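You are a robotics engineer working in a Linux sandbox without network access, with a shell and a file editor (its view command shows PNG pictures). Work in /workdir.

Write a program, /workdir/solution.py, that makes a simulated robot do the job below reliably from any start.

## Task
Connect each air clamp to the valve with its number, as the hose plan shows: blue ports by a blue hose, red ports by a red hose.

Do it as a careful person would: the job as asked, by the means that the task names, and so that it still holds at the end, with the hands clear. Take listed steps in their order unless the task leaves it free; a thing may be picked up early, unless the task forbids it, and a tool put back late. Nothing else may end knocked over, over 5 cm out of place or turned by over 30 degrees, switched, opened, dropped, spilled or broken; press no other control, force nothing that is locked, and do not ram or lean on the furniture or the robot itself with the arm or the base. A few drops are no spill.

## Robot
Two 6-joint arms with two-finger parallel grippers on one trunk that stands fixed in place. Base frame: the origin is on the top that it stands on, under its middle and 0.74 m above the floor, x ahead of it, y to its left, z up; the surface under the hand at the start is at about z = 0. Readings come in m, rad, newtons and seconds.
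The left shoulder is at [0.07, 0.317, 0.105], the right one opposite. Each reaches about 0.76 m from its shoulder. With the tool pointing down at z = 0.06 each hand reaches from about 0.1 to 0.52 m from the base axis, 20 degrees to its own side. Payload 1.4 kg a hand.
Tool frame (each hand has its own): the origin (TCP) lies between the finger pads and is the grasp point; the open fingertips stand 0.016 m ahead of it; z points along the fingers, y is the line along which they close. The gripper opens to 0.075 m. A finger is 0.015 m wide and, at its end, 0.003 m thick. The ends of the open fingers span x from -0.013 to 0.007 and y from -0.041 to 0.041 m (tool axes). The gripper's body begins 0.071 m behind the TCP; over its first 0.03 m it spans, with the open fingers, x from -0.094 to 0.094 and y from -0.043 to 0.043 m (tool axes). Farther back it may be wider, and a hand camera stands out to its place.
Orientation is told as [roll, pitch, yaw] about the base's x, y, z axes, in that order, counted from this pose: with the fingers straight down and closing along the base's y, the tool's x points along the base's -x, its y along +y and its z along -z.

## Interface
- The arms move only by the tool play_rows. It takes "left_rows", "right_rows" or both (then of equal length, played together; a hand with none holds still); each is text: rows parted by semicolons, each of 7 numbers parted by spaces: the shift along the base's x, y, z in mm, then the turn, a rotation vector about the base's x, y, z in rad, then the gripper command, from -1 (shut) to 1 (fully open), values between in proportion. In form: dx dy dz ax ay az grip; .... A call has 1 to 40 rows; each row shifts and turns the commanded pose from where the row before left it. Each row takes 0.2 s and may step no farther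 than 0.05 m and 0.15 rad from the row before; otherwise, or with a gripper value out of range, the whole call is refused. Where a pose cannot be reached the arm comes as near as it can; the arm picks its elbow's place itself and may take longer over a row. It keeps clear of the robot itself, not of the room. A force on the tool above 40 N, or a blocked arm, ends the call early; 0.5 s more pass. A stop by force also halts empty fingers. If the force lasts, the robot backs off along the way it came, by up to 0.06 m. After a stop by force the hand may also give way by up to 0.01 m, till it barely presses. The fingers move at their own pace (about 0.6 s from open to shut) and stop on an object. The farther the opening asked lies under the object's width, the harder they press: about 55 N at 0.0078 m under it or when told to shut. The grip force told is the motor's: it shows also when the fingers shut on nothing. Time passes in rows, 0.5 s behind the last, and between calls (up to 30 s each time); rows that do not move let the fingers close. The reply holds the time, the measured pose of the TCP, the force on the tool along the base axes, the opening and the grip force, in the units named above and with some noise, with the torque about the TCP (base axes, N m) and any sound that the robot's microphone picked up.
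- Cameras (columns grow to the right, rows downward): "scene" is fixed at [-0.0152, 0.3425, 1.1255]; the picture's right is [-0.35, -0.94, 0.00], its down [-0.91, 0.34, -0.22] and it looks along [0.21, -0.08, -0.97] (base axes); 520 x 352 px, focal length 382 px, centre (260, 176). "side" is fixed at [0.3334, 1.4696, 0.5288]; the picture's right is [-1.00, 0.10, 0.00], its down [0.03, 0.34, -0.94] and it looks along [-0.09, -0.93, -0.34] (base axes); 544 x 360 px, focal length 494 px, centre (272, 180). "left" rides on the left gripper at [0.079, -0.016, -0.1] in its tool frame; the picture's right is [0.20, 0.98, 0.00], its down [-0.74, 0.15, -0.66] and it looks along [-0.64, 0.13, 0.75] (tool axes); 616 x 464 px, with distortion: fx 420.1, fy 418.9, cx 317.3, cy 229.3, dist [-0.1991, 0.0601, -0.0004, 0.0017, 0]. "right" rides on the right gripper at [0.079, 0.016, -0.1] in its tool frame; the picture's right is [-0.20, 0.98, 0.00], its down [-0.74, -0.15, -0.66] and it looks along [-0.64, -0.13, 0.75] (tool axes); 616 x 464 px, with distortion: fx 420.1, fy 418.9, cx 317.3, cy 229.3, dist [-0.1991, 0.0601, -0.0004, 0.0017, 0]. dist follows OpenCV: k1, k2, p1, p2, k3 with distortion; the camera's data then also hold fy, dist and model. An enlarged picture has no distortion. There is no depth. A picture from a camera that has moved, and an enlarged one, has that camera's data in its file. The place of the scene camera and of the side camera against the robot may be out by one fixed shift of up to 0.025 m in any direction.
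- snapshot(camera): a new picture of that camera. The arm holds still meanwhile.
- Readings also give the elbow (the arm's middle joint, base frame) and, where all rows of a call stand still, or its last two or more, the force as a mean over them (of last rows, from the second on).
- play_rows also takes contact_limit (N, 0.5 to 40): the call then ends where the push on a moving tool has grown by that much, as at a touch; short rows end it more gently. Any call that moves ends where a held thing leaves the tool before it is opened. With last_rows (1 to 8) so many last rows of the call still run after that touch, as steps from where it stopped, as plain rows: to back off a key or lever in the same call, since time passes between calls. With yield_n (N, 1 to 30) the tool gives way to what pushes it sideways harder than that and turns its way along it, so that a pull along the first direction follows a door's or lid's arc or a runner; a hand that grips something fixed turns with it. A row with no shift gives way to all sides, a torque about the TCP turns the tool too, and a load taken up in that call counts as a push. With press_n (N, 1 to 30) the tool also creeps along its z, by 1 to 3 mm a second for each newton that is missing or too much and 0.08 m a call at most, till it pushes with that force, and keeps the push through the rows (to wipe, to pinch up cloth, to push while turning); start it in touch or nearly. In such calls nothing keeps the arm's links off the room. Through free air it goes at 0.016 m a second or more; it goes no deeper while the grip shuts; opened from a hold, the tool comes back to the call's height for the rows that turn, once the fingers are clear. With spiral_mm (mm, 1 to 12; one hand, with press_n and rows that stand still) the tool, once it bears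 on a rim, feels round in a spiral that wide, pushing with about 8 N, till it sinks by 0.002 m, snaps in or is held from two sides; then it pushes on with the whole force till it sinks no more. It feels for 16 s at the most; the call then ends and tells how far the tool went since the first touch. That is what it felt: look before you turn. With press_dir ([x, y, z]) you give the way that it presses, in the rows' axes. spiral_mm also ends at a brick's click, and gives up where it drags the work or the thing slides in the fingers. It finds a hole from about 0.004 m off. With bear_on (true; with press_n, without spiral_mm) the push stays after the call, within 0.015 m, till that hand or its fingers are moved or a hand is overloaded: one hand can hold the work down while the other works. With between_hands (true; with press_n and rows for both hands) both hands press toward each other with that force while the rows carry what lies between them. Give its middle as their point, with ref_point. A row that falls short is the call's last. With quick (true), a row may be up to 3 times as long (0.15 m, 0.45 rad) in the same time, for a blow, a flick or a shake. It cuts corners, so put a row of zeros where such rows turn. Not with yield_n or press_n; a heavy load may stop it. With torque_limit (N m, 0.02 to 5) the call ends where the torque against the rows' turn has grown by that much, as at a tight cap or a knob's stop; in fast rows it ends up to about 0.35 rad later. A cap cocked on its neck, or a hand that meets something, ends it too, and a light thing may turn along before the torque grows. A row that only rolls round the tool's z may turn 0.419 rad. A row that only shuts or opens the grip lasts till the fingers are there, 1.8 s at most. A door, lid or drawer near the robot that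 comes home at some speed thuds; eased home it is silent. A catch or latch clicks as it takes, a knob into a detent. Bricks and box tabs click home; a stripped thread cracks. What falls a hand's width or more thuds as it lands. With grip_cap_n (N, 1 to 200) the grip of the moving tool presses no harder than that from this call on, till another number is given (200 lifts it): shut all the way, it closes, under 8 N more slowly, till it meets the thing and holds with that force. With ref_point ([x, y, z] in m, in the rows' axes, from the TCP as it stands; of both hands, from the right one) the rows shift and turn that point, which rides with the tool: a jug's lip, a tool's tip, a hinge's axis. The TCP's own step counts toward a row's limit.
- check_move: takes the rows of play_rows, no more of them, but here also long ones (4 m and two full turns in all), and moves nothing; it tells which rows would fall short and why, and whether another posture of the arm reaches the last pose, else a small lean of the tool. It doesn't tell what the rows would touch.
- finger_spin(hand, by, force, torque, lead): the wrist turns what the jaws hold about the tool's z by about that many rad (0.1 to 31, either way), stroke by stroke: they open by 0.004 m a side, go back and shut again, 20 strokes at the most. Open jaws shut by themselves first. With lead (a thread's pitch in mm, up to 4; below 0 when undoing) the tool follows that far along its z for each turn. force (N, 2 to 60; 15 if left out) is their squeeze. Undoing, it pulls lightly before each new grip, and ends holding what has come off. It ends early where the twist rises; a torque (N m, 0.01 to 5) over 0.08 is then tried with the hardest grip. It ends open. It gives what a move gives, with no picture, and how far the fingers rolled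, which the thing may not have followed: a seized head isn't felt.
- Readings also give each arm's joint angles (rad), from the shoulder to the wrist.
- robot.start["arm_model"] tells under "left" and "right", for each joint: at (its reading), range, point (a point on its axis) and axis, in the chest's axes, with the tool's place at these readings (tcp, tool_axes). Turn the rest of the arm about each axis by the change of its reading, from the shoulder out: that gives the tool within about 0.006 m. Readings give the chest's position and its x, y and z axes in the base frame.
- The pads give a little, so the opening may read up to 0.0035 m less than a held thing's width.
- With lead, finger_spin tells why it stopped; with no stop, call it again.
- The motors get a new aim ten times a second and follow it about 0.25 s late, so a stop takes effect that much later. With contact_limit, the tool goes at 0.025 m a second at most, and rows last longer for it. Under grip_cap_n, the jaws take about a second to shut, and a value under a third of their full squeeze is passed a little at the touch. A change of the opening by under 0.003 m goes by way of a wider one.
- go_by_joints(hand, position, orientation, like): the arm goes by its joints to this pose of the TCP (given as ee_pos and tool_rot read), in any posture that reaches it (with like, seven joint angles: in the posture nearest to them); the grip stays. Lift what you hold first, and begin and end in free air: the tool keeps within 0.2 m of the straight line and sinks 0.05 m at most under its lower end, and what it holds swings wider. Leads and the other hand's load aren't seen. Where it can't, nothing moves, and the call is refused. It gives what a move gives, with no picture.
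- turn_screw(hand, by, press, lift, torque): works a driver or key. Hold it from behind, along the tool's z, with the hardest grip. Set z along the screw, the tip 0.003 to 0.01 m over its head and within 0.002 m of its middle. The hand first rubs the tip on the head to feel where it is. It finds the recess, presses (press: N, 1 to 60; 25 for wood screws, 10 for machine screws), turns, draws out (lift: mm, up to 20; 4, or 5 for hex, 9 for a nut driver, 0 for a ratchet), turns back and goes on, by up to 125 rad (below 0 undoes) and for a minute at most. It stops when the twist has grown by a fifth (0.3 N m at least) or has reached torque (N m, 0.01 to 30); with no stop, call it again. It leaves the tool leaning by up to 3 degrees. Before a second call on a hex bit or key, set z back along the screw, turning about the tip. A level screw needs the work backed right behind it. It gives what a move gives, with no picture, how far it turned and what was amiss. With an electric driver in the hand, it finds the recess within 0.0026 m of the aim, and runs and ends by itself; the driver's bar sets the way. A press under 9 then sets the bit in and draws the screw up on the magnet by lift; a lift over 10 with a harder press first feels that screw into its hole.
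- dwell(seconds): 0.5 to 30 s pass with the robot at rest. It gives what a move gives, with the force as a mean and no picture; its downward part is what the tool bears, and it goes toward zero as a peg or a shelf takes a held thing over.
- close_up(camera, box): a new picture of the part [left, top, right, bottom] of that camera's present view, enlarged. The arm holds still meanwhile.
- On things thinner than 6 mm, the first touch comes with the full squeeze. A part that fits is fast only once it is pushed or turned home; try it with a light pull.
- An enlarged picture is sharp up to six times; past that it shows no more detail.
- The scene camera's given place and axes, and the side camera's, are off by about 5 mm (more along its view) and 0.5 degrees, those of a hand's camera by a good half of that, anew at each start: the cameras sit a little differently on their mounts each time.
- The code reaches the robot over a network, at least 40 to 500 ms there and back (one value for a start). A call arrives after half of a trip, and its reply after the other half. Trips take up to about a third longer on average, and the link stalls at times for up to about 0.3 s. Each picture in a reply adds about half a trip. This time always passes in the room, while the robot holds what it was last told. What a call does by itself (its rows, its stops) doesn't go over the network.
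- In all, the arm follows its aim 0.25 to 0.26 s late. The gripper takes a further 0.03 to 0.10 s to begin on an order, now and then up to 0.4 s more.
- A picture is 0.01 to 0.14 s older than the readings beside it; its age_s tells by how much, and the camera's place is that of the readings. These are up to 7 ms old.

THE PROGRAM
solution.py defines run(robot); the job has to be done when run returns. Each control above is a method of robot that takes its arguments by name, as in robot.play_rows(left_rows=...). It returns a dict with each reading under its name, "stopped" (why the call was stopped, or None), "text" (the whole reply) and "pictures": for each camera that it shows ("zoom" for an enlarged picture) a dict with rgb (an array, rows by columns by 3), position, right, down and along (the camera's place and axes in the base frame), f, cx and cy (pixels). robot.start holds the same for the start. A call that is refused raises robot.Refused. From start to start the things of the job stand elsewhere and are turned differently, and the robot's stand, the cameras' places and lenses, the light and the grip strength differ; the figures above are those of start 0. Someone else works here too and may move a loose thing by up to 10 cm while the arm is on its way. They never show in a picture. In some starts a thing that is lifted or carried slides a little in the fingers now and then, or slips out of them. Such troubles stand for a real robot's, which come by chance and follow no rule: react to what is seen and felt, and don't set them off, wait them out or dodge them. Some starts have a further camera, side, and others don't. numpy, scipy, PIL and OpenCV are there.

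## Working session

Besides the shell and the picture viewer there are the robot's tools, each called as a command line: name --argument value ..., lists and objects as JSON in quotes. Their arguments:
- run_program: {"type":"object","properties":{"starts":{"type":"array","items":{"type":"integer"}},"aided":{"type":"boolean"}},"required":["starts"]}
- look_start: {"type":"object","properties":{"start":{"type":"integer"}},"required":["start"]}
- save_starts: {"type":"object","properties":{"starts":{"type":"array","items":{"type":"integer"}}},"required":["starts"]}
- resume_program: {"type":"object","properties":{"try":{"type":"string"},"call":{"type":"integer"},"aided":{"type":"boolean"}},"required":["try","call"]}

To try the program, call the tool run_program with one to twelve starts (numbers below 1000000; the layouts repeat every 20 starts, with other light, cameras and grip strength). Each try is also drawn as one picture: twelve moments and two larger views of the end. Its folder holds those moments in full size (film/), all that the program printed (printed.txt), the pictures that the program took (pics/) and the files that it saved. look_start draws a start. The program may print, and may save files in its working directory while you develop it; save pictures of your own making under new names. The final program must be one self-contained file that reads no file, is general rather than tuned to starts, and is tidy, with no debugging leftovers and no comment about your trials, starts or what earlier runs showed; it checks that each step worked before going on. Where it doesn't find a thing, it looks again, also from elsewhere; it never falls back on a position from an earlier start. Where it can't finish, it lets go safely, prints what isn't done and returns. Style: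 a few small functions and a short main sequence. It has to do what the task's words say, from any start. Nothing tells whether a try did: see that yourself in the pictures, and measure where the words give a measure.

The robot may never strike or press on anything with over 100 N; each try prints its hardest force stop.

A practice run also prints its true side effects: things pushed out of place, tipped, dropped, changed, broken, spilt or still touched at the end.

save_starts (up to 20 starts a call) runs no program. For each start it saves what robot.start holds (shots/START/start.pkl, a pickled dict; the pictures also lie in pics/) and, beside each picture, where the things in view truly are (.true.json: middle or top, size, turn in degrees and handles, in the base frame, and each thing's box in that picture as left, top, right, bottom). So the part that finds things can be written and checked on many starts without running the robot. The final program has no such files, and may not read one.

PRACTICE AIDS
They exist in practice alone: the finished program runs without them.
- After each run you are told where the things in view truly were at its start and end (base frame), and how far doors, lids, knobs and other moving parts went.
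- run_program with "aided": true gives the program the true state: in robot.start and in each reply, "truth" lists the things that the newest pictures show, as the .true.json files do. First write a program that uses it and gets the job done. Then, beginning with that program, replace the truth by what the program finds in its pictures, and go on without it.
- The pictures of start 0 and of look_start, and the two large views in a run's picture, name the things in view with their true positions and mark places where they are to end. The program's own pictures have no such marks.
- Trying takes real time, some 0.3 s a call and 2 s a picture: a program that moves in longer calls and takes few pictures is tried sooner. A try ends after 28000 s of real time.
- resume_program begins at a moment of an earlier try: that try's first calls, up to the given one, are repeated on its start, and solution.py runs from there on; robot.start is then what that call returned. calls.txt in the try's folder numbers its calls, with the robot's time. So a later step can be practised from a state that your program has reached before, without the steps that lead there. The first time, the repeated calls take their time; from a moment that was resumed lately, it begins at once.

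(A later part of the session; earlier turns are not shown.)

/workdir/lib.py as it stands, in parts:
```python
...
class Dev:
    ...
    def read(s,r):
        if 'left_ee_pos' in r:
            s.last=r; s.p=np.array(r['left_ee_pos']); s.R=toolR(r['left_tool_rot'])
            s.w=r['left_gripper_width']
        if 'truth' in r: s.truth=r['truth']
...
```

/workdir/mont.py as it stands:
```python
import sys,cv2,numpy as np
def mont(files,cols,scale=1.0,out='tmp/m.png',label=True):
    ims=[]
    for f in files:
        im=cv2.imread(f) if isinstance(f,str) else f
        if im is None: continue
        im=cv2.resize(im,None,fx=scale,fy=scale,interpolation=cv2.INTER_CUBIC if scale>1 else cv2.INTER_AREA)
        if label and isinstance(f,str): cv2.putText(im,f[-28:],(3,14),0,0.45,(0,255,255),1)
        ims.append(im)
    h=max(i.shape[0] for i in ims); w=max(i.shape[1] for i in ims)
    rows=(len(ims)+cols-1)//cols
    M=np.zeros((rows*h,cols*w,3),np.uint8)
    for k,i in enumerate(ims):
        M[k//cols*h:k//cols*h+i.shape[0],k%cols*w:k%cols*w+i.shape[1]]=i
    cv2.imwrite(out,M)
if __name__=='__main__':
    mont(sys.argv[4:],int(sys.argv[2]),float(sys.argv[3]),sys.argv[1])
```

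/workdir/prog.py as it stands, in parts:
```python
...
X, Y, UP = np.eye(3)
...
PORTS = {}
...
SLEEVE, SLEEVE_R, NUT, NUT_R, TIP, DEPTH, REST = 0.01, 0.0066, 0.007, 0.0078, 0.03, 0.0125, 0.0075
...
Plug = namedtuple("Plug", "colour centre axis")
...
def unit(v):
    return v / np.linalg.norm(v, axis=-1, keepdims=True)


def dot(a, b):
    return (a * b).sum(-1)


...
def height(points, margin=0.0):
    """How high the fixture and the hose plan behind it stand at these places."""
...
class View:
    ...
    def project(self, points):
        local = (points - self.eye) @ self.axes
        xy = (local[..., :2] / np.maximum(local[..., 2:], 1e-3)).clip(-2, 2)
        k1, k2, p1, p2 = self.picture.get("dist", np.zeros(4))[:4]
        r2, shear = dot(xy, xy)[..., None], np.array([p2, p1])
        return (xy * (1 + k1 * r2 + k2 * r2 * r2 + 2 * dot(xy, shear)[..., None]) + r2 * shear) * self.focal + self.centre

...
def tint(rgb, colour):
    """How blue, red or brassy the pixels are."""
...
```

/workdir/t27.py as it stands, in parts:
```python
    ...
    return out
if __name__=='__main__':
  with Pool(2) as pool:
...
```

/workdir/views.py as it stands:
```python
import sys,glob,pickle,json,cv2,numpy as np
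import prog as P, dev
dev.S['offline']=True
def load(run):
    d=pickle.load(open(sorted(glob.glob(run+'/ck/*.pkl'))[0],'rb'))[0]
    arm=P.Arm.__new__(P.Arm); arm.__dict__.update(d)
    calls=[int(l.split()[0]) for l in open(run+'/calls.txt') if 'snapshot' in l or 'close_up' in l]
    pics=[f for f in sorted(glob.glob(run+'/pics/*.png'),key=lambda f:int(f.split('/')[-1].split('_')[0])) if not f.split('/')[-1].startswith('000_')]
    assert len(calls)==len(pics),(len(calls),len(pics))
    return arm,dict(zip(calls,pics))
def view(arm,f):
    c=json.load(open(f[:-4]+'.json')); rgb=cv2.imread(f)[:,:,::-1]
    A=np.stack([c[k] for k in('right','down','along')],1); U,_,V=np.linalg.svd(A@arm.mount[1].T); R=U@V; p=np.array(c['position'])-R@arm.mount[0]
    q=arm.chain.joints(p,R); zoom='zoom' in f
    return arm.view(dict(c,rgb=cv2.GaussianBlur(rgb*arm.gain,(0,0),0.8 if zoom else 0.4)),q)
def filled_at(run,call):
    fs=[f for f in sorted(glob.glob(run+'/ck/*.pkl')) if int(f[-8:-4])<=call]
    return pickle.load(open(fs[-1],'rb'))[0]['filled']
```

View /workdir/tmp/m.jpg

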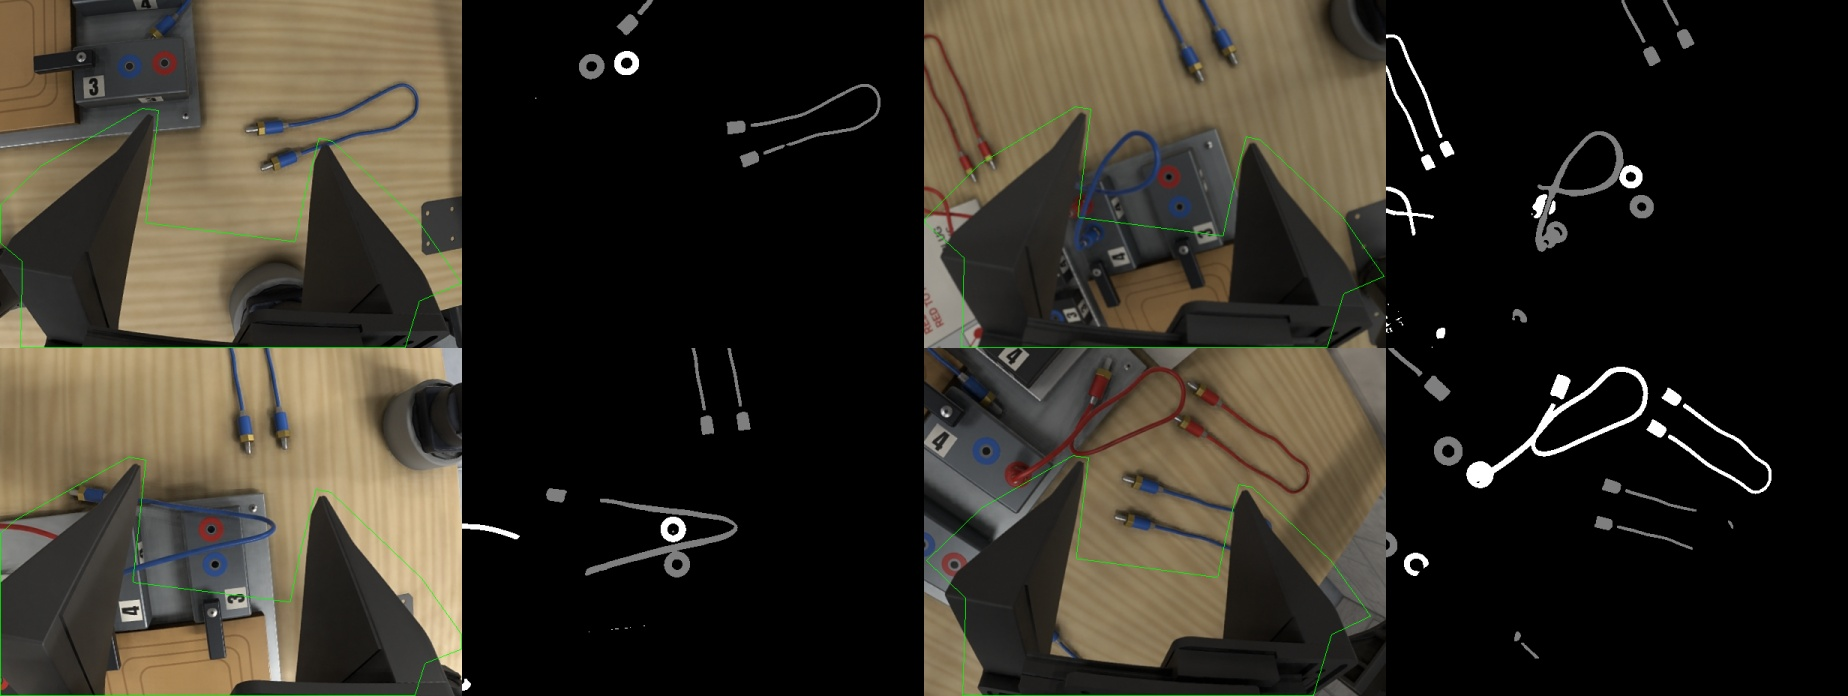

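```bash
cd /workdir && cat > tr.py <<'E'
import numpy as np, cv2, sys, time, re
from prog import *
import views as V, mont
STRIDE=0.008
def trace(views, plug, N=48):
    """The likeliest courses of the hose from this plug on, the best first, and how many pictures show it at each point."""
    gaps = [np.pad(cv2.distanceTransform(np.uint8(tint(view.rgb, plug.colour) < 0.2), cv2.DIST_L2, 3), 1, constant_values=99) for view in views]
    bends = np.random.default_rng(0).normal(0, 0.3, (N, 60, 3)) * (np.arange(60) > 0)[:, None]
    paths, ways, merit, seen = (plug.centre - 0.012 * plug.axis)[None, None], -plug.axis[None], np.zeros(1), np.zeros((1, 1))
    for bend in bends:
        turned = unit(ways[:, None] + bend)
        points, shown = paths[:, -1:] + STRIDE * turned, 0
        for view, gap in zip(views, gaps):
            pixels = view.project(points).astype(np.float32) + 1
            metres = cv2.remap(gap, pixels, None, cv2.INTER_LINEAR, borderMode=cv2.BORDER_REPLICATE) * np.linalg.norm(points - view.eye, axis=-1) / view.focal[0]
            shown = shown + np.exp(-(metres / 0.0025) ** 2)
        gain = merit[:, None] + np.interp(shown, [0, 1, 2, 3, 6], [0, 0.3, 1.3, 2, 2.6]) - 3 * (1 - dot(turned, ways[:, None])) - 300 * np.maximum(height(points, -0.004) - 0.002 - points[..., 2], 0)
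        best = np.argsort(-gain.ravel())[:4000]
        cells = np.round(points.reshape(-1, 3)[best] / 0.003) @ [1, 1e3, 1e6]
        old, new = np.divmod(best[np.sort(np.unique(cells, return_index=True)[1])][:400], len(bend))
        retraced = (np.linalg.norm(paths[old, :-3] - points[old, new, None], axis=-1) < 0.007).any(1)
        paths, seen = np.c_['1', paths[old], points[old, new, None]], np.c_[seen[old], shown[old, new]]
        ways, merit = turned[old, new], gain[old, new] - 1.5 * retraced
    order = np.argsort(-merit)
    return paths[order], seen[order], merit[order]
def draw(views,path,seen):
    ims=[]
    for v in views:
        im=v.rgb.clip(0,255).astype(np.uint8)[:,:,::-1].copy()
        for i,(p,s) in enumerate(zip(v.project(path),seen)):
            cv2.circle(im,tuple(int(x) for x in p),2,(0,255,0) if s>1.5 else (0,255,255),-1)
            if i%10==0: cv2.putText(im,str(i),tuple(int(x) for x in p+4),0,0.5,(255,255,255),1)
        ims.append(im)
    return ims
if __name__=='__main__':
    ims=[]
    for s,lo,hi,key in ((200,626,669,('clamp',4,'blue')),(203,536,570,('clamp',4,'blue')),(208,520,550,('clamp',4,'blue')),(204,150,200,('clamp',1,'blue'))):
        run='runs/038_start%d'%s; arm,pics=V.load(run)
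        cs=[k for k in pics if lo<=k<=hi and 'left' in pics[k]]
        vs=[V.view(arm,pics[c]) for c in cs]
        home=PORTS[key]+(TIP-DEPTH)*UP
        good=[v for v in vs if ((v.project(home)>20)&(v.project(home)<[600,440])).all()][:4]
        t=time.time(); paths,seen,merit=trace(good,Plug(key[2],home,-UP))
        print(s,len(vs),len(good),'%.2fs'%(time.time()-t),merit[0].round(1),(paths[0][-1]*1000).round(),''.join('%d'%round(x) for x in seen[0]))
        d=draw(good,paths[0],seen[0]); ims+=d+[np.zeros((10,10,3),np.uint8)]*(4-len(d))
    mont.mont(ims,4,0.75,'tmp/m.jpg')
E
python3 tr.py
```

```text
Traceback (most recent call last):
  File "/workdir/tr.py", line 43, in <module>
    t=time.time(); paths,seen,merit=trace(good,Plug(key[2],home,-UP))
                                    ~~~~~^^^^^^^^^^^^^^^^^^^^^^^^^^^^
  File "/workdir/tr.py", line 22, in trace
    paths, seen = np.c_['1', paths[old], points[old, new, None]], np.c_[seen[old], shown[old, new]]
                                                                                   ~~~~~^^^^^^^^^^
TypeError: 'int' object is not subscriptable
```

View /workdir/tmp/m.jpg

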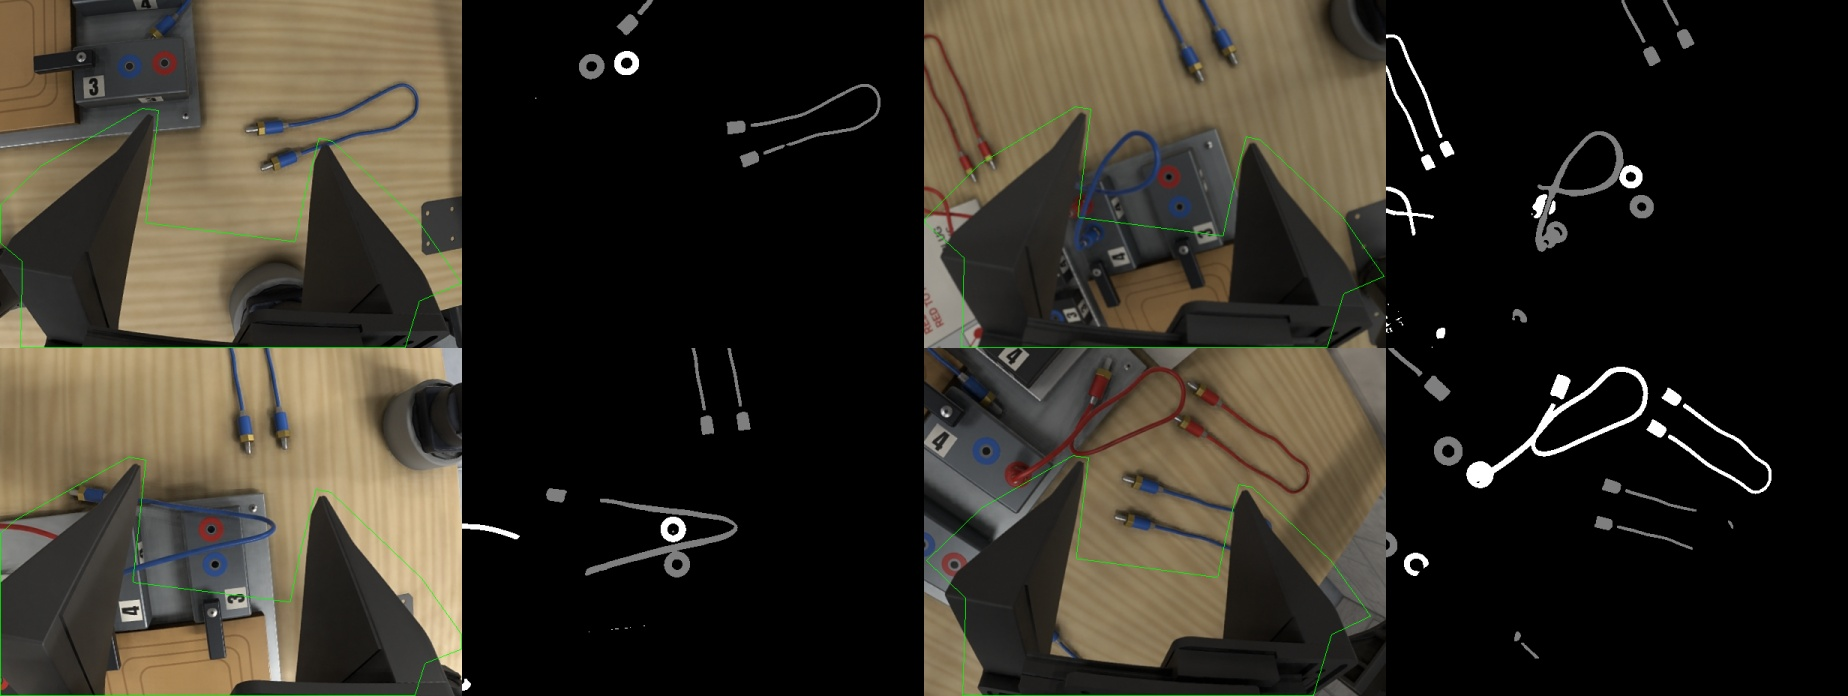

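```bash
cd /workdir && python3 - <<'E'
s=open('tr.py').read()
s=s.replace("        t=time.time(); paths","        if len(good)<2: print(s,'too few',len(good)); continue\n        t=time.time(); paths")
s=s.replace("(200,626,669,('clamp',4,'blue')),","(209,520,626,('clamp',4,'blue')),(202,519,628,('clamp',3,'red')),")
open('tr.py','w').write(s)
E
python3 tr.py
```

```text
209 9 3 0.90s 38.7 [ -78. -233.  403.] 0333333322222222222111122222211111111111111111000
202 10 4 1.15s 97.2 [ -57. -202.   25.] 0444444444444443333333333444333333333333334333334
203 14 4 1.12s 87.4 [  18. -129.   71.] 0443344444444333444444333333333222223333233344444
208 9 4 0.91s 89.2 [  50. -181.   48.] 0444444434444444433233222222223444444444432234443
204 20 4 1.06s 50.8 [194. 308.  -2.] 0444433333333322222222222222221222111111111111110
```

View /workdir/tmp/m.jpg

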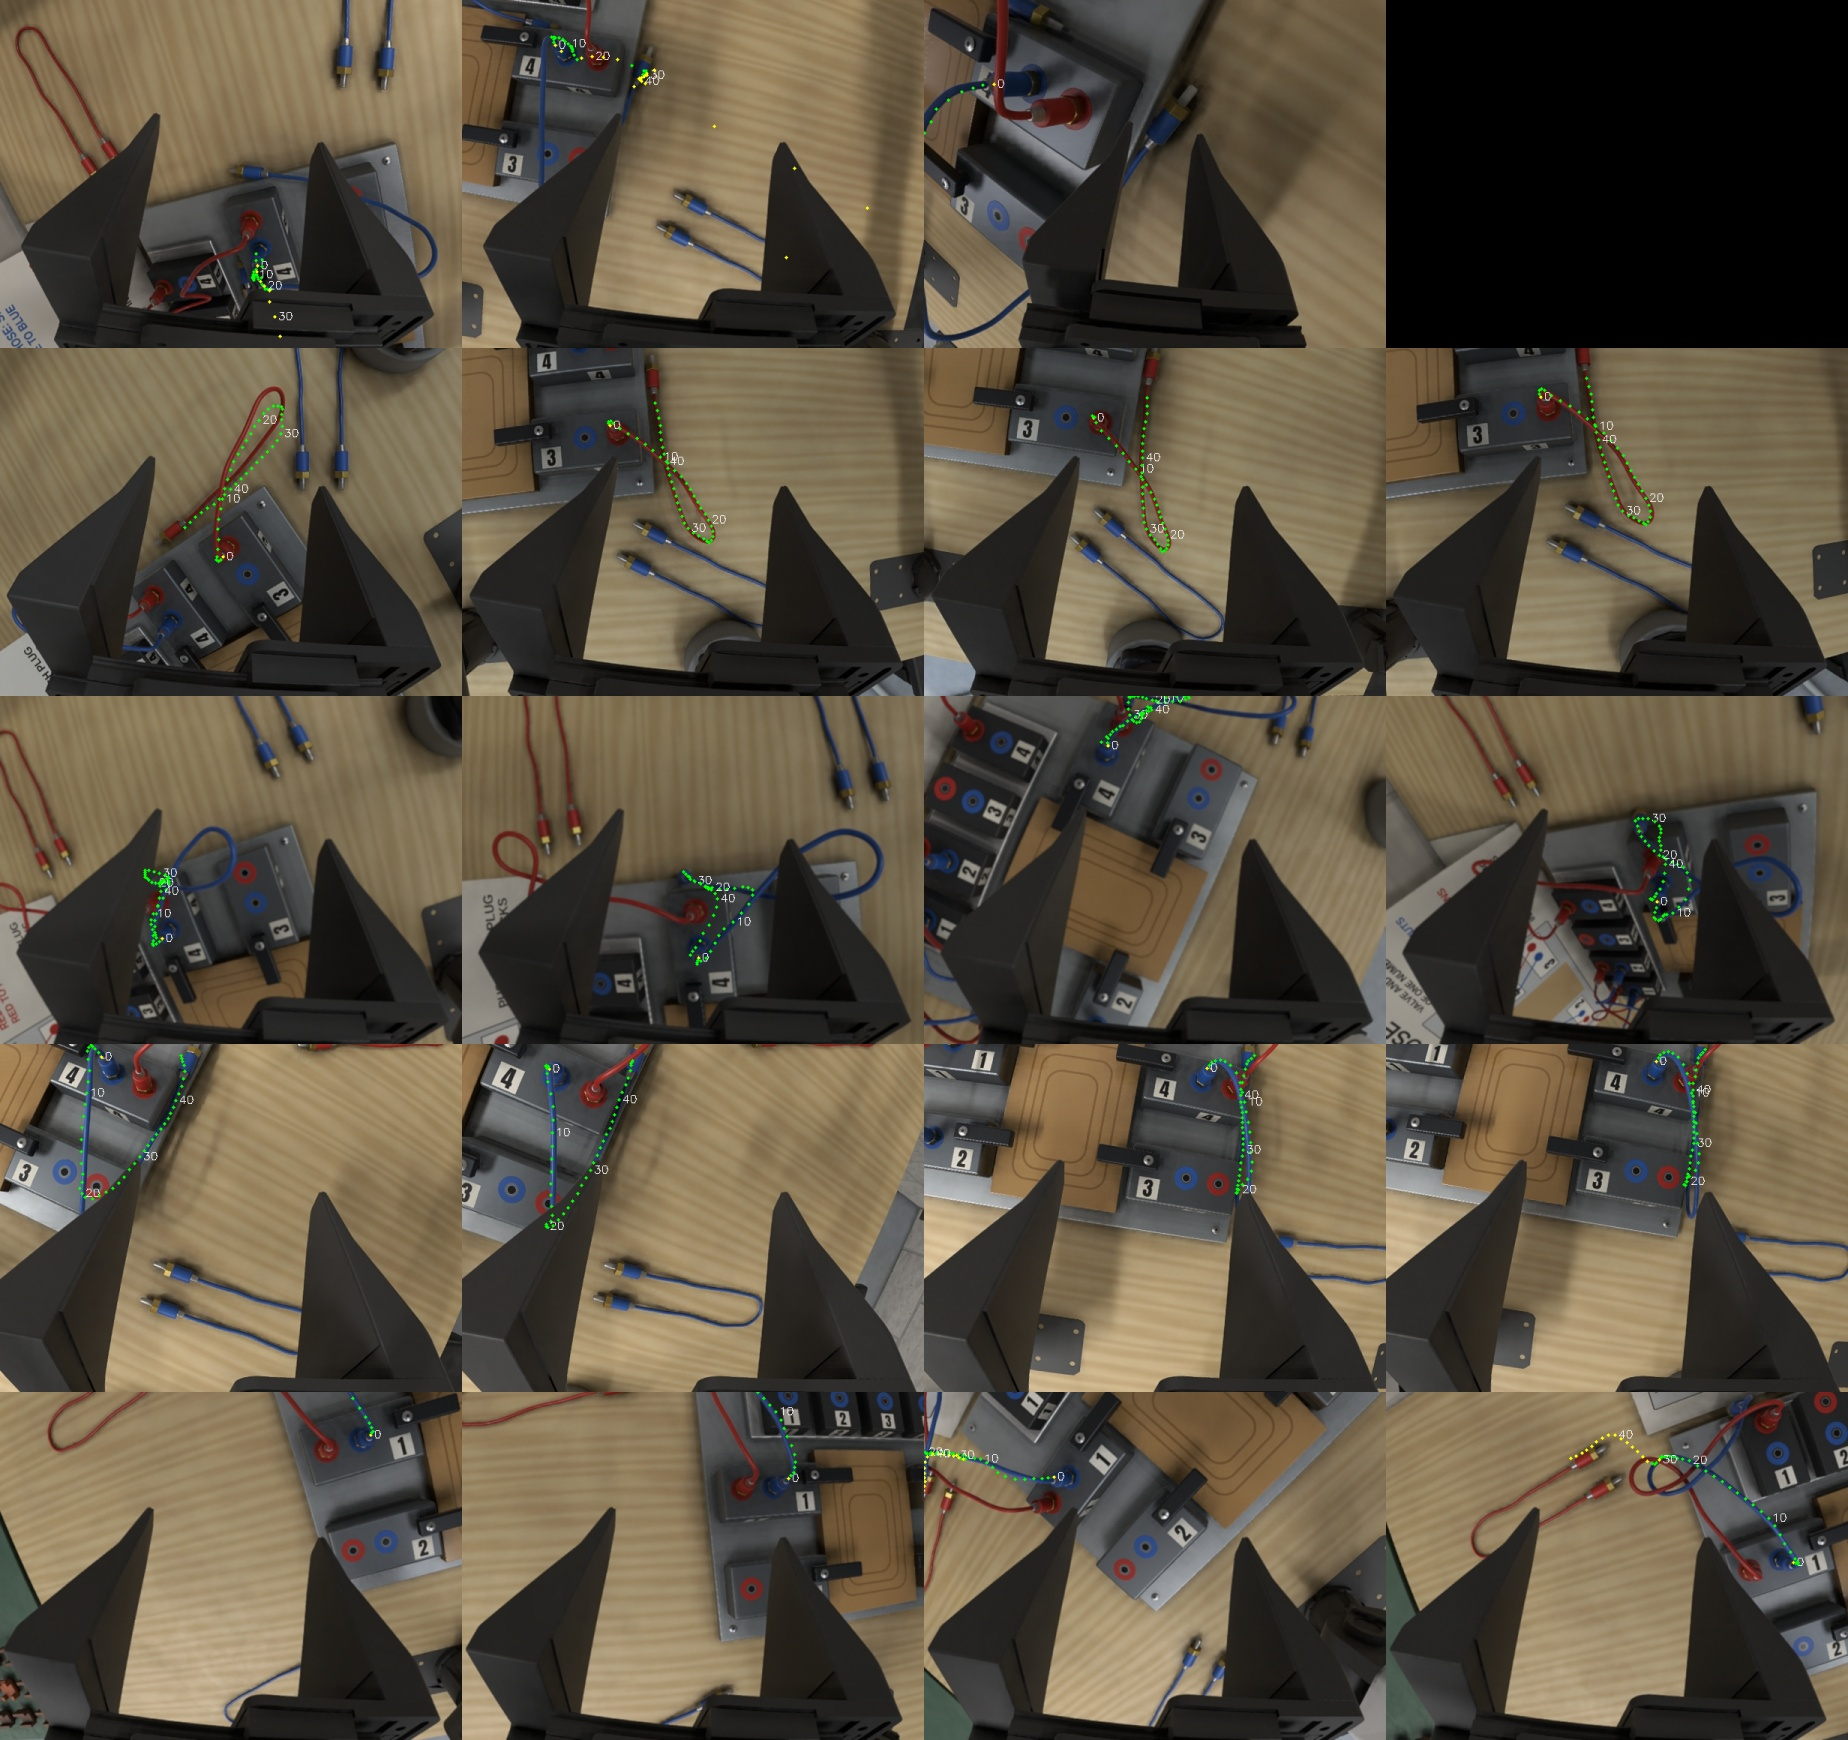

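```bash
cd /workdir && cat > t29.py <<'E'
import numpy as np, cv2, glob, mont
from prog import *
import views as V
ims=[]
for s in range(200,210):
    run='runs/038_start%d'%s; arm,pics=V.load(run)
    P=[cv2.imread(run+'/pics/000_left.png')[:,:,::-1]]+[cv2.imread(pics[c])[:,:,::-1] for c in sorted(pics)[:6]]
    b=np.max(P,0).max(2); th=np.percentile(b,[15,70]).mean()
    m=cv2.blur(np.float32(b<th),(15,15))>0.3
    lab=ndimage.label(m)[0]; m=lab==lab[-1,300]
    im=cv2.cvtColor(b,cv2.COLOR_GRAY2BGR); cv2.drawContours(im,cv2.findContours(m.astype(np.uint8),cv2.RETR_LIST,cv2.CHAIN_APPROX_NONE)[0],-1,(0,255,0),2); ims.append(im); print(s,m.mean().round(2),th)
mont.mont(ims,5,0.5,'tmp/m.jpg')
E
python3 t29.py
```

```text
200 0.27 112.0
201 0.28 107.5
202 0.29 110.0
203 0.27 94.0
204 0.27 113.5
205 0.3 139.5
206 0.29 156.5
207 0.26 106.0
208 0.74 141.5
209 0.27 105.0
```

View /workdir/tmp/m.jpg

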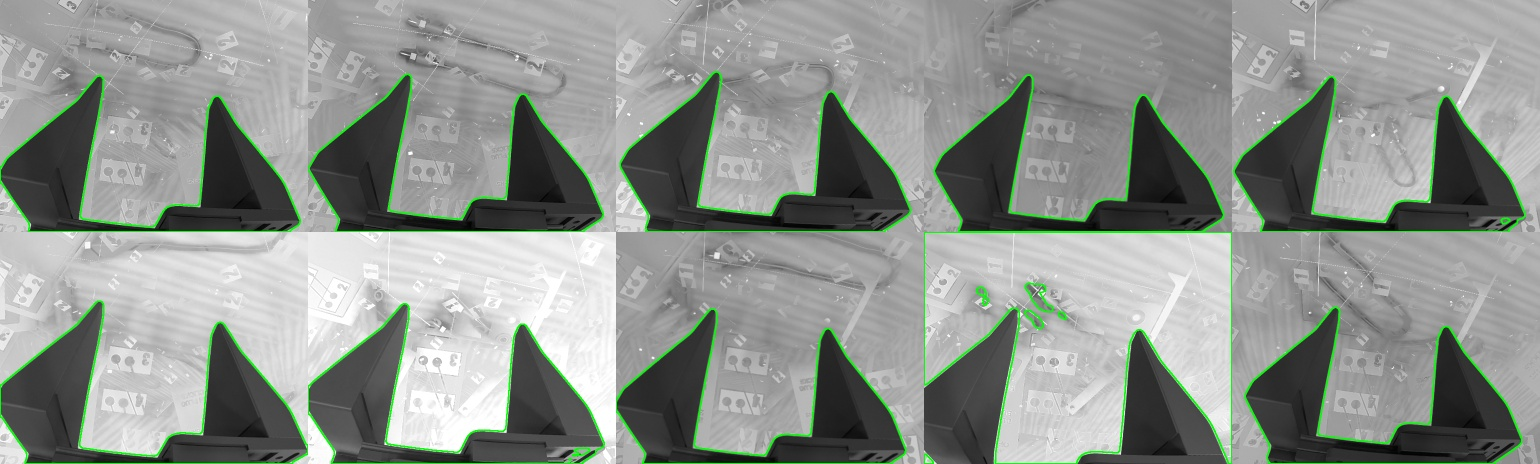

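```bash
cd /workdir && awk '$1>=608 && $1<=660' runs/038_start207/log.txt | cut -c1-170 | grep -v 'contact_limit.: 15' | head -75; python3 mont.py tmp/m.jpg 4 0.7 $(ls runs/038_start207/dbg/06[0-5]*_fit.jpg | head -8)
```

```text
 608  918.2    . 1 p [ -97.1 -125.3   98.8] h155 b-58 F [0.5, -0.8, -0.2] M [0.01, -0.03, 0.0] w14.3 g54   
 609  919.0    . 1 p [ -97.3 -124.9   97.6] h155 b-58 F [-0.1, 0.7, 0.1] M [-0.05, -0.02, -0.03] w14.3 g53   
 610  919.0 held [ 1.6  0.3 14.7] phi 62 was 63 support 0.85 
 610  919.0 ring ('clamp', 3, 'blue') h155 b-58 [ 0.46 -1.45 -0.33] 0.89
 611  920.3    . 1 p [ -99.  -121.8   86.7] h155 b-57 F [1.2, -1.2, 0.4] M [0.02, 0.02, -0.01] w14.3 g53   
 612  921.3    . 1 p [ -97.8 -124.9   88. ] h155 b-57 F [0.4, 1.2, -0.2] M [-0.02, 0.03, 0.0] w14.3 g53   
 612  921.3 before [-0.95 -0.06  5.16] tilt 5 soft 15
 613  922.4    . 3 p [ -99.  -124.9   82.6] h155 b-57 F [0.8, -0.6, 1.5] M [0.06, 0.02, -0.03] w14.3 g53   
 613  922.4 near [ 0.12 -0.51 -0.24]
 614  924.6    . 8 p [ -99.4 -124.7   80.5] h155 b-58 F [2.3, -3.0, 3.0] M [0.21, 0.25, 0.05] w14.3 g53   
 614  924.6 caught [ 0.62 -0.55 -2.34]
 615  925.8    . 3 p [ -99.7 -125.3   76.7] h155 b-57 F [4.4, -2.1, 4.0] M [-0.06, -0.17, -0.04] w14.2 g53   
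 615  925.8 press 9 [ 0.62 -1.17 -6.15]
 616  927.2    . 10 p [-100.9 -124.    71.8] h155 b-57 F [4.3, -4.1, 6.7] M [-0.12, -0.17, 0.0] w14.2 g53   left hand out of reach, approached as far as the arm can: row 
 616  927.2 press 16 0 0 [  2.2  -0.5 -11.1] set()
 617  927.9    . 5 p [-100.9 -124.    71.8] h155 b-57 F [4.0, -3.3, 6.2] M [-0.12, -0.15, -0.02] w14.2 g53   left hand out of reach, approached as far as the arm can: row
 617  927.9 press 21 0 0 [  2.2  -0.5 -11.1] set()
 618  928.7    . 3 p [-100.9 -124.    71.8] h155 b-57 F [4.4, -2.7, 6.4] M [-0.07, -0.15, -0.06] w14.2 g52   left hand out of reach, approached as far as the arm can: row
 618  928.7 press 24 -2 0 [  2.2  -0.5 -11.1] set()
 619  929.5    . 2 p [-100.4 -123.5   72.1] h155 b-57 F [4.8, -2.9, 6.6] M [-0.12, -0.19, -0.01] w14.2 g52   left hand out of reach, approached as far as the arm can: row
 619  929.5 press 24 2 3 [  2.    0.2 -10.8] set()
 620  930.5    . 2 p [-101.3 -125.3   70.8] h152 b-57 F [3.4, -3.5, 3.8] M [-0.19, -0.15, -0.05] w14.2 g53   
 620  930.5 press 24 1 -3 [  2.1  -1.9 -12.1] set()
 621  932.2    . 6 p [ -69.6 -151.2   90.9] h155 b-66 F [-0.6, 2.6, -1.0] M [0.07, 0.1, 0.01] w14.2 g53   
 622  932.2 gap ('clamp', 3, 'blue') [-1.67 -1.79  4.72] 0.13
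 622  932.2 MISSED stuck
 623  933.9    . 3 p [ -29.1 -189.6  134.1] h156 b-73 F [-1.2, -0.4, 0.8] M [0.07, 0.04, 0.01] w14.2 g53   
 624  936.5    . 10 p [  11.  -229.7  200.7] h157 b-87 F [-1.0, 1.5, -0.4] M [-0.02, 0.05, -0.01] w13.8 g53   
 625  936.5 held [-0.8  0.9 12.6] phi 99 was 63 support 0.53 
 626  942.4    . 14 p [-161.8 -230.1   45.5] h170 b-10 F [0.9, -0.8, 0.5] M [-0.01, -0.04, -0.04] w13.8 g53   
 627  944.4    . 1 p [-163.8 -230.8   17.4] h170 b-9 F [-0.1, 1.5, 1.3] M [-0.05, 0.0, 0.01] w13.8 g53 {'contact_limit': 6} stopped in row 1 (left hand): the force on the
 627  944.4 set down [-162.9 -230.4   22.8] h170 [-0.95 -0.36 -5.44]
 628  945.7    . 1 p [-162.9 -230.9   17.7] h170 b-9 F [-0.3, 0.0, 0.1] M [-0.02, 0.0, 0.01] w14.3 g11 {'grip_cap_n': 8}  
 629  948.5    . 11 p [-156.4 -231.9   21.7] h171 b33 F [0.8, 1.4, 4.4] M [-0.05, -0.21, 0.0] w14.3 g12   
 630  949.6    . 1 p [-157.7 -232.3   23.7] h171 b34 F [-1.0, 2.3, 1.3] M [0.0, -0.02, 0.03] w14.3 g12 {'contact_limit': 6} stopped in row 1 (left hand): the force on the
 631  950.8    . 1 p [-159.  -231.7   23.9] h171 b34 F [0.4, -0.1, 0.2] M [0.0, -0.02, -0.01] w14.3 g11 {'contact_limit': 9} stopped in row 1 (left hand): the force on th
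 632  952.2    . 1 p [-160.8 -231.    23.8] h171 b35 F [0.3, 0.6, 1.0] M [-0.01, 0.0, -0.02] w14.3 g12 {'contact_limit': 12} stopped in row 1 (left hand): the force on th
 632  952.2 reseat [-4.83  1.14  5.42] loose 8
 633  954.2    . 1 p [-160.8 -231.9   23.7] h170 b35 F [-1.1, 1.2, 1.3] M [0.02, -0.07, 0.01] w15.6 g0   
 634  955.0    . 1 p [-160.3 -231.7   23.6] h171 b35 F [1.8, -1.6, 3.0] M [-0.04, -0.04, -0.01] w12.2 g54 {'grip_cap_n': 200}  
 635  956.2    . 3 p [-157.2 -231.1   58.4] h170 b31 F [0.3, 0.4, -1.1] M [0.0, -0.06, 0.02] w12.2 g53   
 636  956.2 held [ 3.   0.  14.4] phi 82 was 57 support 0.74 
 637  960.5    . 5 p [-175.9 -231.9   45.1] h169 b8 F [0.2, -0.3, 0.3] M [-0.01, 0.05, 0.01] w12.1 g53   
 638  962.4    . 1 p [-176.2 -232.1   22.9] h170 b9 F [-1.2, 2.4, -0.7] M [0.0, 0.03, -0.01] w12.1 g53 {'contact_limit': 6} stopped in row 1 (left hand): the force on the
 638  962.4 set down [-175.  -230.9   24.3] h170 [-1.16 -1.2  -1.31]
 639  963.6    . 1 p [-175.3 -232.    22.7] h170 b8 F [0.6, 0.0, 0.3] M [0.04, 0.02, 0.0] w13.0 g12 {'grip_cap_n': 8}  
 640  965.4    . 6 p [-170.9 -232.    23.5] h170 b33 F [-1.2, 2.0, 1.0] M [-0.03, -0.03, -0.01] w13.0 g12   
 641  966.5    . 1 p [-172.1 -232.1   23.6] h170 b33 F [-0.4, -0.2, 0.6] M [-0.02, 0.02, -0.01] w13.0 g12 {'contact_limit': 6} stopped in row 1 (left hand): the force on 
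 641  966.5 reseat [-0.99  0.88 -0.13] loose 8
 642  967.8    . 1 p [-171.7 -232.4   23.8] h170 b33 F [-0.6, 0.6, 0.6] M [-0.01, 0.02, 0.05] w17.5 g0   
 643  968.8    . 1 p [-171.2 -232.    23.8] h170 b33 F [-0.3, -0.4, 2.3] M [-0.01, -0.07, 0.01] w12.8 g54 {'grip_cap_n': 200}  
 644  969.7    . 2 p [-170.6 -232.5   60.1] h170 b32 F [0.1, 1.3, -0.7] M [-0.04, 0.02, 0.0] w12.5 g53   
 645  969.7 held [ 3.3  0.2 14.9] phi 79 was 57 support 0.74 
 646  973.5    . 5 p [-156.4 -231.2   44.6] h170 b12 F [0.3, 0.6, 1.1] M [0.01, 0.01, -0.03] w12.4 g53   
 647  975.3    . 1 p [-155.2 -231.1   24.4] h170 b12 F [-0.2, 0.9, 0.0] M [-0.01, 0.01, -0.01] w12.2 g53 {'contact_limit': 6} stopped in row 1 (left hand): the force on t
 647  975.3 set down [-154.  -231.2   24.5] h170 [-1.2   0.18 -0.04]
 648  976.6    . 1 p [-154.5 -231.2   23.8] h170 b11 F [-0.6, 0.9, 0.3] M [0.0, 0.01, -0.01] w12.9 g12 {'grip_cap_n': 8}  
 649  978.4    . 6 p [-149.7 -231.4   25.7] h170 b33 F [-2.1, 1.8, 0.5] M [0.03, -0.05, 0.01] w12.9 g12   
 650  979.5    . 1 p [-151.2 -231.3   25.1] h170 b34 F [0.3, -0.7, -0.7] M [-0.01, 0.0, -0.04] w12.9 g12 {'contact_limit': 6} stopped in row 1 (left hand): the force on t
 650  979.5 reseat [-0.54  0.56  0.1 ] loose 8
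 651  980.8    . 1 p [-150.9 -231.4   24.9] h170 b33 F [-0.8, 0.5, -0.5] M [0.0, 0.02, 0.03] w16.2 g0   
 652  981.7    . 1 p [-150.2 -231.    25.1] h170 b33 F [0.9, -1.6, 0.7] M [0.05, -0.02, 0.0] w13.3 g52 {'grip_cap_n': 200}  
 653  982.9    . 3 p [-149.2 -231.3   61. ] h170 b30 F [0.9, -1.1, 0.2] M [0.01, -0.02, 0.0] w13.2 g53   
 654  982.9 held [ 4.6 -0.5 15.5] phi 74 was 57 support 0.62 
 655  987.3    . 16 p [-127.5 -109.5  122.2] h160 b-59 F [-1.2, -0.1, 0.3] M [-0.02, -0.01, 0.02] w12.9 g53   
 656  988.9    . 5 p [ -91.7 -122.6   98.3] h160 b-60 F [-0.4, 0.7, -0.3] M [0.02, 0.01, 0.04] w12.9 g53   
 657  989.7    . 1 p [ -92.9 -125.9   97.6] h160 b-60 F [-0.4, 0.5, -1.0] M [0.05, 0.01, -0.01] w12.9 g53   
 658  990.4    . 1 p [ -92.2 -124.6   99.9] h160 b-60 F [-0.1, -0.6, -0.4] M [-0.01, -0.02, 0.0] w12.9 g53   
 659  991.2    . 1 p [ -92.7 -123.7   99.4] h160 b-60 F [1.0, -1.5, 0.2] M [-0.04, -0.03, 0.01] w12.9 g53   
 660  991.2 held [ 4.6 -0.4 15.7] phi 75 was 74 support 0.69 
 660  991.2 ring ('clamp', 3, 'blue') h160 b-60 [ 0.82 -1.23 -0.37] 0.91
```

View /workdir/tmp/m.jpg

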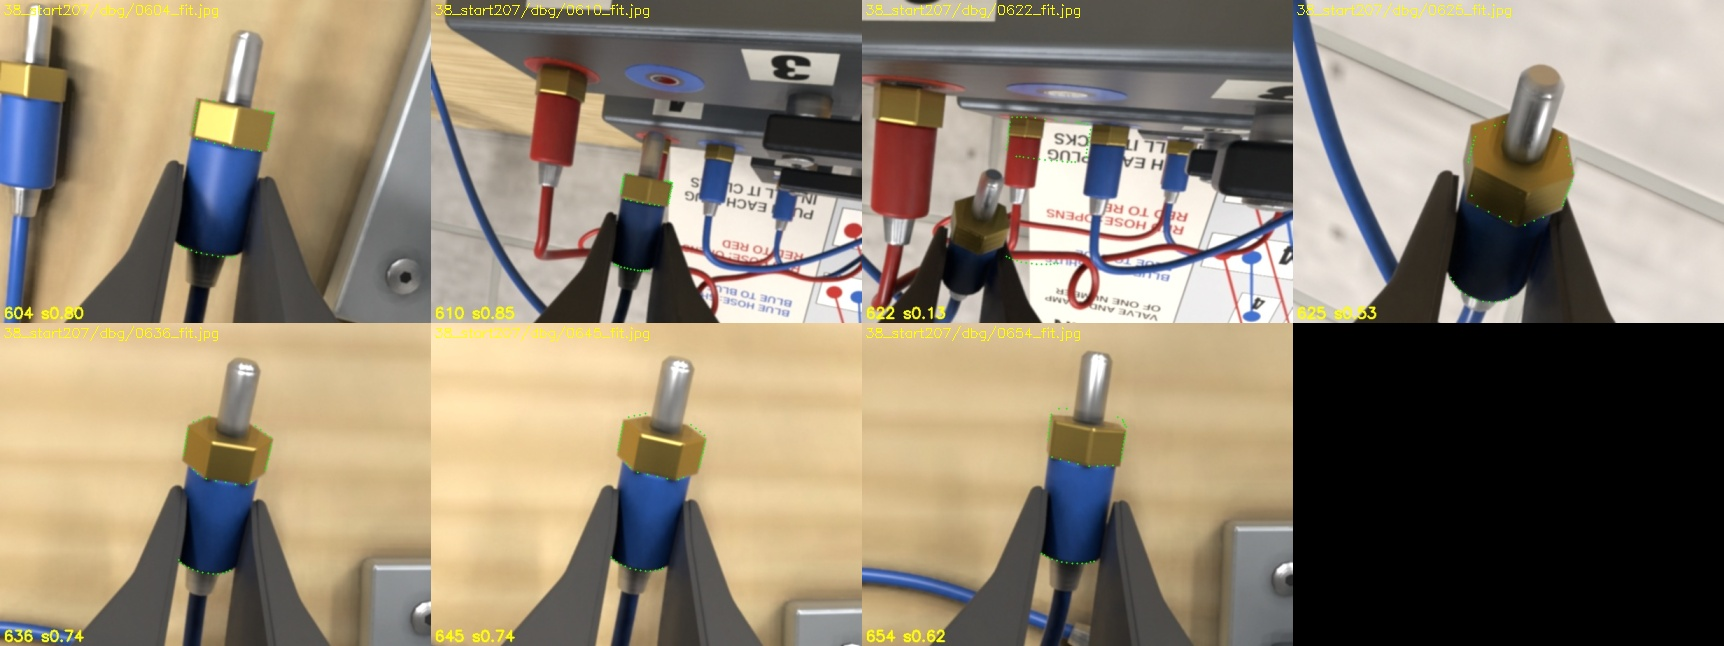

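```bash
cd /workdir && grep -h "out of reach, app" runs/03[5-8]*/log.txt | sed 's/.*left hand out of reach, approached as far as the arm can://' | sed 's/[0-9.]\+/N/g' | cut -c1-100 | sort | uniq -c | sort -rn | head; grep -H "out of reach, app" runs/03[7-8]*/log.txt | sed 's/runs\///; s/log.txt//; s/ F \[.*as far as the arm can//' | cut -c1-220 | head -60
```

```text
     29  row N (row N: the arm would meet the robot's body; short by N m and N rad)
      3  row N (row N: the arm would meet the robot's body; short by N m and N rad) | heard: snap
      3  row N (row N: the arm can't take that pose from this posture; short by N m and N
      2  row N (row N: joint N at its end (N is at the shoulder); short by N m and N
      1  row N (row N: the arm would meet the robot's body; short by N m and N ra
038_start201/: 214  337.6    . 24 p [-204.9  225.4  181.8] h353 b32: row 22 (row 22: joint 4 at its end (1 is at the shoulder); short by 0.016 m and 0.
038_start202/: 492  775.5    . 9 p [-106.9 -154.2   64.2] h140 b-60: row 6 (row 6: the arm would meet the robot's body; short by 0.005 m and 0.017 rad)
038_start202/: 493  776.3    . 6 p [-107.  -154.    64.2] h140 b-60: row 1 (row 1: the arm would meet the robot's body; short by 0.005 m and 0.017 rad)
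038_start202/: 494  777.2    . 4 p [-106.9 -154.    64.2] h140 b-60: row 1 (row 1: the arm would meet the robot's body; short by 0.004 m and 0.0 rad)
038_start202/: 495  778.2    . 2 p [-106.1 -153.8   65. ] h140 b-59: row 2 (row 2: the arm would meet the robot's body; short by 0.003 m and 0.052 rad)
038_start202/: 515  805.0    . 9 p [-103.5 -156.7   59.4] h140 b-55: row 7 (row 7: the arm would meet the robot's body; short by 0.004 m and 0.017 rad) | heard: snap
038_start205/: 510  797.6    . 27 p [ 100.8 -214.6  159.7] h154 b-15: row 15 (row 15: joint 4 at its end (1 is at the shoulder); short by 0.005 m and 0.
038_start205/: 552  863.9    . 12 p [-100.3 -151.9   72.2] h140 b-59: row 9 (row 9: the arm would meet the robot's body; short by 0.005 m and 0.017 rad)
038_start205/: 553  864.7    . 6 p [-100.2 -151.9   72.2] h140 b-59: row 1 (row 1: the arm would meet the robot's body; short by 0.005 m and 0.017 rad)
038_start205/: 554  865.5    . 4 p [-100.2 -151.9   72.2] h140 b-59: row 1 (row 1: the arm would meet the robot's body; short by 0.004 m and 0.0 rad)
038_start205/: 555  866.6    . 2 p [-100.3 -152.8   72.3] h140 b-59: row 2 (row 2: the arm would meet the robot's body; short by 0.004 m and 0.052 rad)
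038_start205/: 566  881.7    . 19 p [-100.  -153.    64.3] h140 b-59: row 16 (row 16: the arm would meet the robot's body; short by 0.005 m and 0.017 ra
038_start205/: 620  977.0    . 9 p [ -99.1 -123.4   70. ] h159 b-57: row 5 (row 5: the arm would meet the robot's body; short by 0.005 m and 0.017 rad)
038_start205/: 621  977.9    . 5 p [ -99.1 -123.4   69.9] h160 b-57: row 1 (row 1: the arm would meet the robot's body; short by 0.004 m and 0.017 rad)
038_start205/: 622  978.7    . 3 p [ -99.1 -123.4   69.9] h160 b-57: row 1 (row 1: the arm would meet the robot's body; short by 0.005 m and 0.017 rad)
038_start205/: 678 1064.9    . 9 p [ -99.6 -123.8   66.7] h160 b-59: row 5 (row 5: the arm would meet the robot's body; short by 0.005 m and 0.017 rad)
038_start205/: 679 1065.8    . 5 p [ -99.6 -123.8   66.7] h160 b-59: row 1 (row 1: the arm would meet the robot's body; short by 0.004 m and 0.017 rad)
038_start205/: 680 1066.6    . 3 p [ -99.6 -123.8   66.7] h160 b-59: row 1 (row 1: the arm would meet the robot's body; short by 0.004 m and 0.017 rad)
038_start205/: 712 1114.1    . 7 p [ -98.1 -123.7   61.2] h160 b-59: row 5 (row 5: the arm would meet the robot's body; short by 0.005 m and 0.017 rad)
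038_start207/: 552  826.0    . 11 p [-100.4 -153.8   64.7] h135 b-52: row 9 (row 9: the arm would meet the robot's body; short by 0.005 m and 0.017 rad)
038_start207/: 553  826.8    . 5 p [-100.4 -153.8   64.6] h135 b-52: row 1 (row 1: the arm would meet the robot's body; short by 0.005 m and 0.017 rad)
038_start207/: 554  827.6    . 4 p [-100.4 -153.8   64.6] h135 b-52: row 1 (row 1: the arm would meet the robot's body; short by 0.004 m and 0.0 rad) | heard: snap
038_start207/: 616  927.2    . 10 p [-100.9 -124.    71.8] h155 b-57: row 4 (row 4: the arm would meet the robot's body; short by 0.005 m and 0.017 rad)
038_start207/: 617  927.9    . 5 p [-100.9 -124.    71.8] h155 b-57: row 1 (row 1: the arm would meet the robot's body; short by 0.004 m and 0.017 rad)
038_start207/: 618  928.7    . 3 p [-100.9 -124.    71.8] h155 b-57: row 1 (row 1: the arm would meet the robot's body; short by 0.005 m and 0.017 rad)
038_start207/: 619  929.5    . 2 p [-100.4 -123.5   72.1] h155 b-57: row 1 (row 1: the arm would meet the robot's body; short by 0.002 m and 0.052 rad)
038_start207/: 706 1045.8    . 9 p [-105.4 -124.2   71.7] h160 b-59: row 4 (row 4: the arm would meet the robot's body; short by 0.005 m and 0.017 rad)
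038_start207/: 707 1046.8    . 5 p [-105.4 -124.2   71.7] h160 b-59: row 1 (row 1: the arm would meet the robot's body; short by 0.005 m and 0.017 rad)
038_start207/: 708 1047.6    . 3 p [-105.4 -124.2   71.7] h160 b-59: row 1 (row 1: the arm would meet the robot's body; short by 0.004 m and 0.017 rad)
038_start207/: 743 1098.5    . 8 p [ -99.6 -125.    72.8] h160 b-60: row 6 (row 6: the arm would meet the robot's body; short by 0.003 m and 0.0 rad)
038_start207/: 752 1110.7    . 7 p [ -95.9 -124.9   66.5] h160 b-59: row 6 (row 6: the arm would meet the robot's body; short by 0.005 m and 0.017 rad)
038_start207/: 753 1111.5    . 5 p [ -95.9 -124.9   66.5] h160 b-59: row 1 (row 1: the arm would meet the robot's body; short by 0.004 m and 0.017 rad)
038_start207/: 754 1112.2    . 3 p [ -95.9 -124.9   66.5] h160 b-59: row 1 (row 1: the arm would meet the robot's body; short by 0.005 m and 0.017 rad)
038_start207/: 874 1292.7    . 8 p [-102.3 -125.    74.8] h160 b-60: row 6 (row 6: the arm would meet the robot's body; short by 0.003 m and 0.0 rad)
038_start207/: 878 1298.3    . 7 p [-100.6 -124.    67.3] h160 b-58: row 6 (row 6: the arm would meet the robot's body; short by 0.005 m and 0.017 rad) | heard: snap
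038_start209/: 427  652.2    . 1 p [128.5 -85.8 140. ] h127 b-23: row 1 (row 1: the arm can't take that pose from this posture; short by 0.0 m and 0
```

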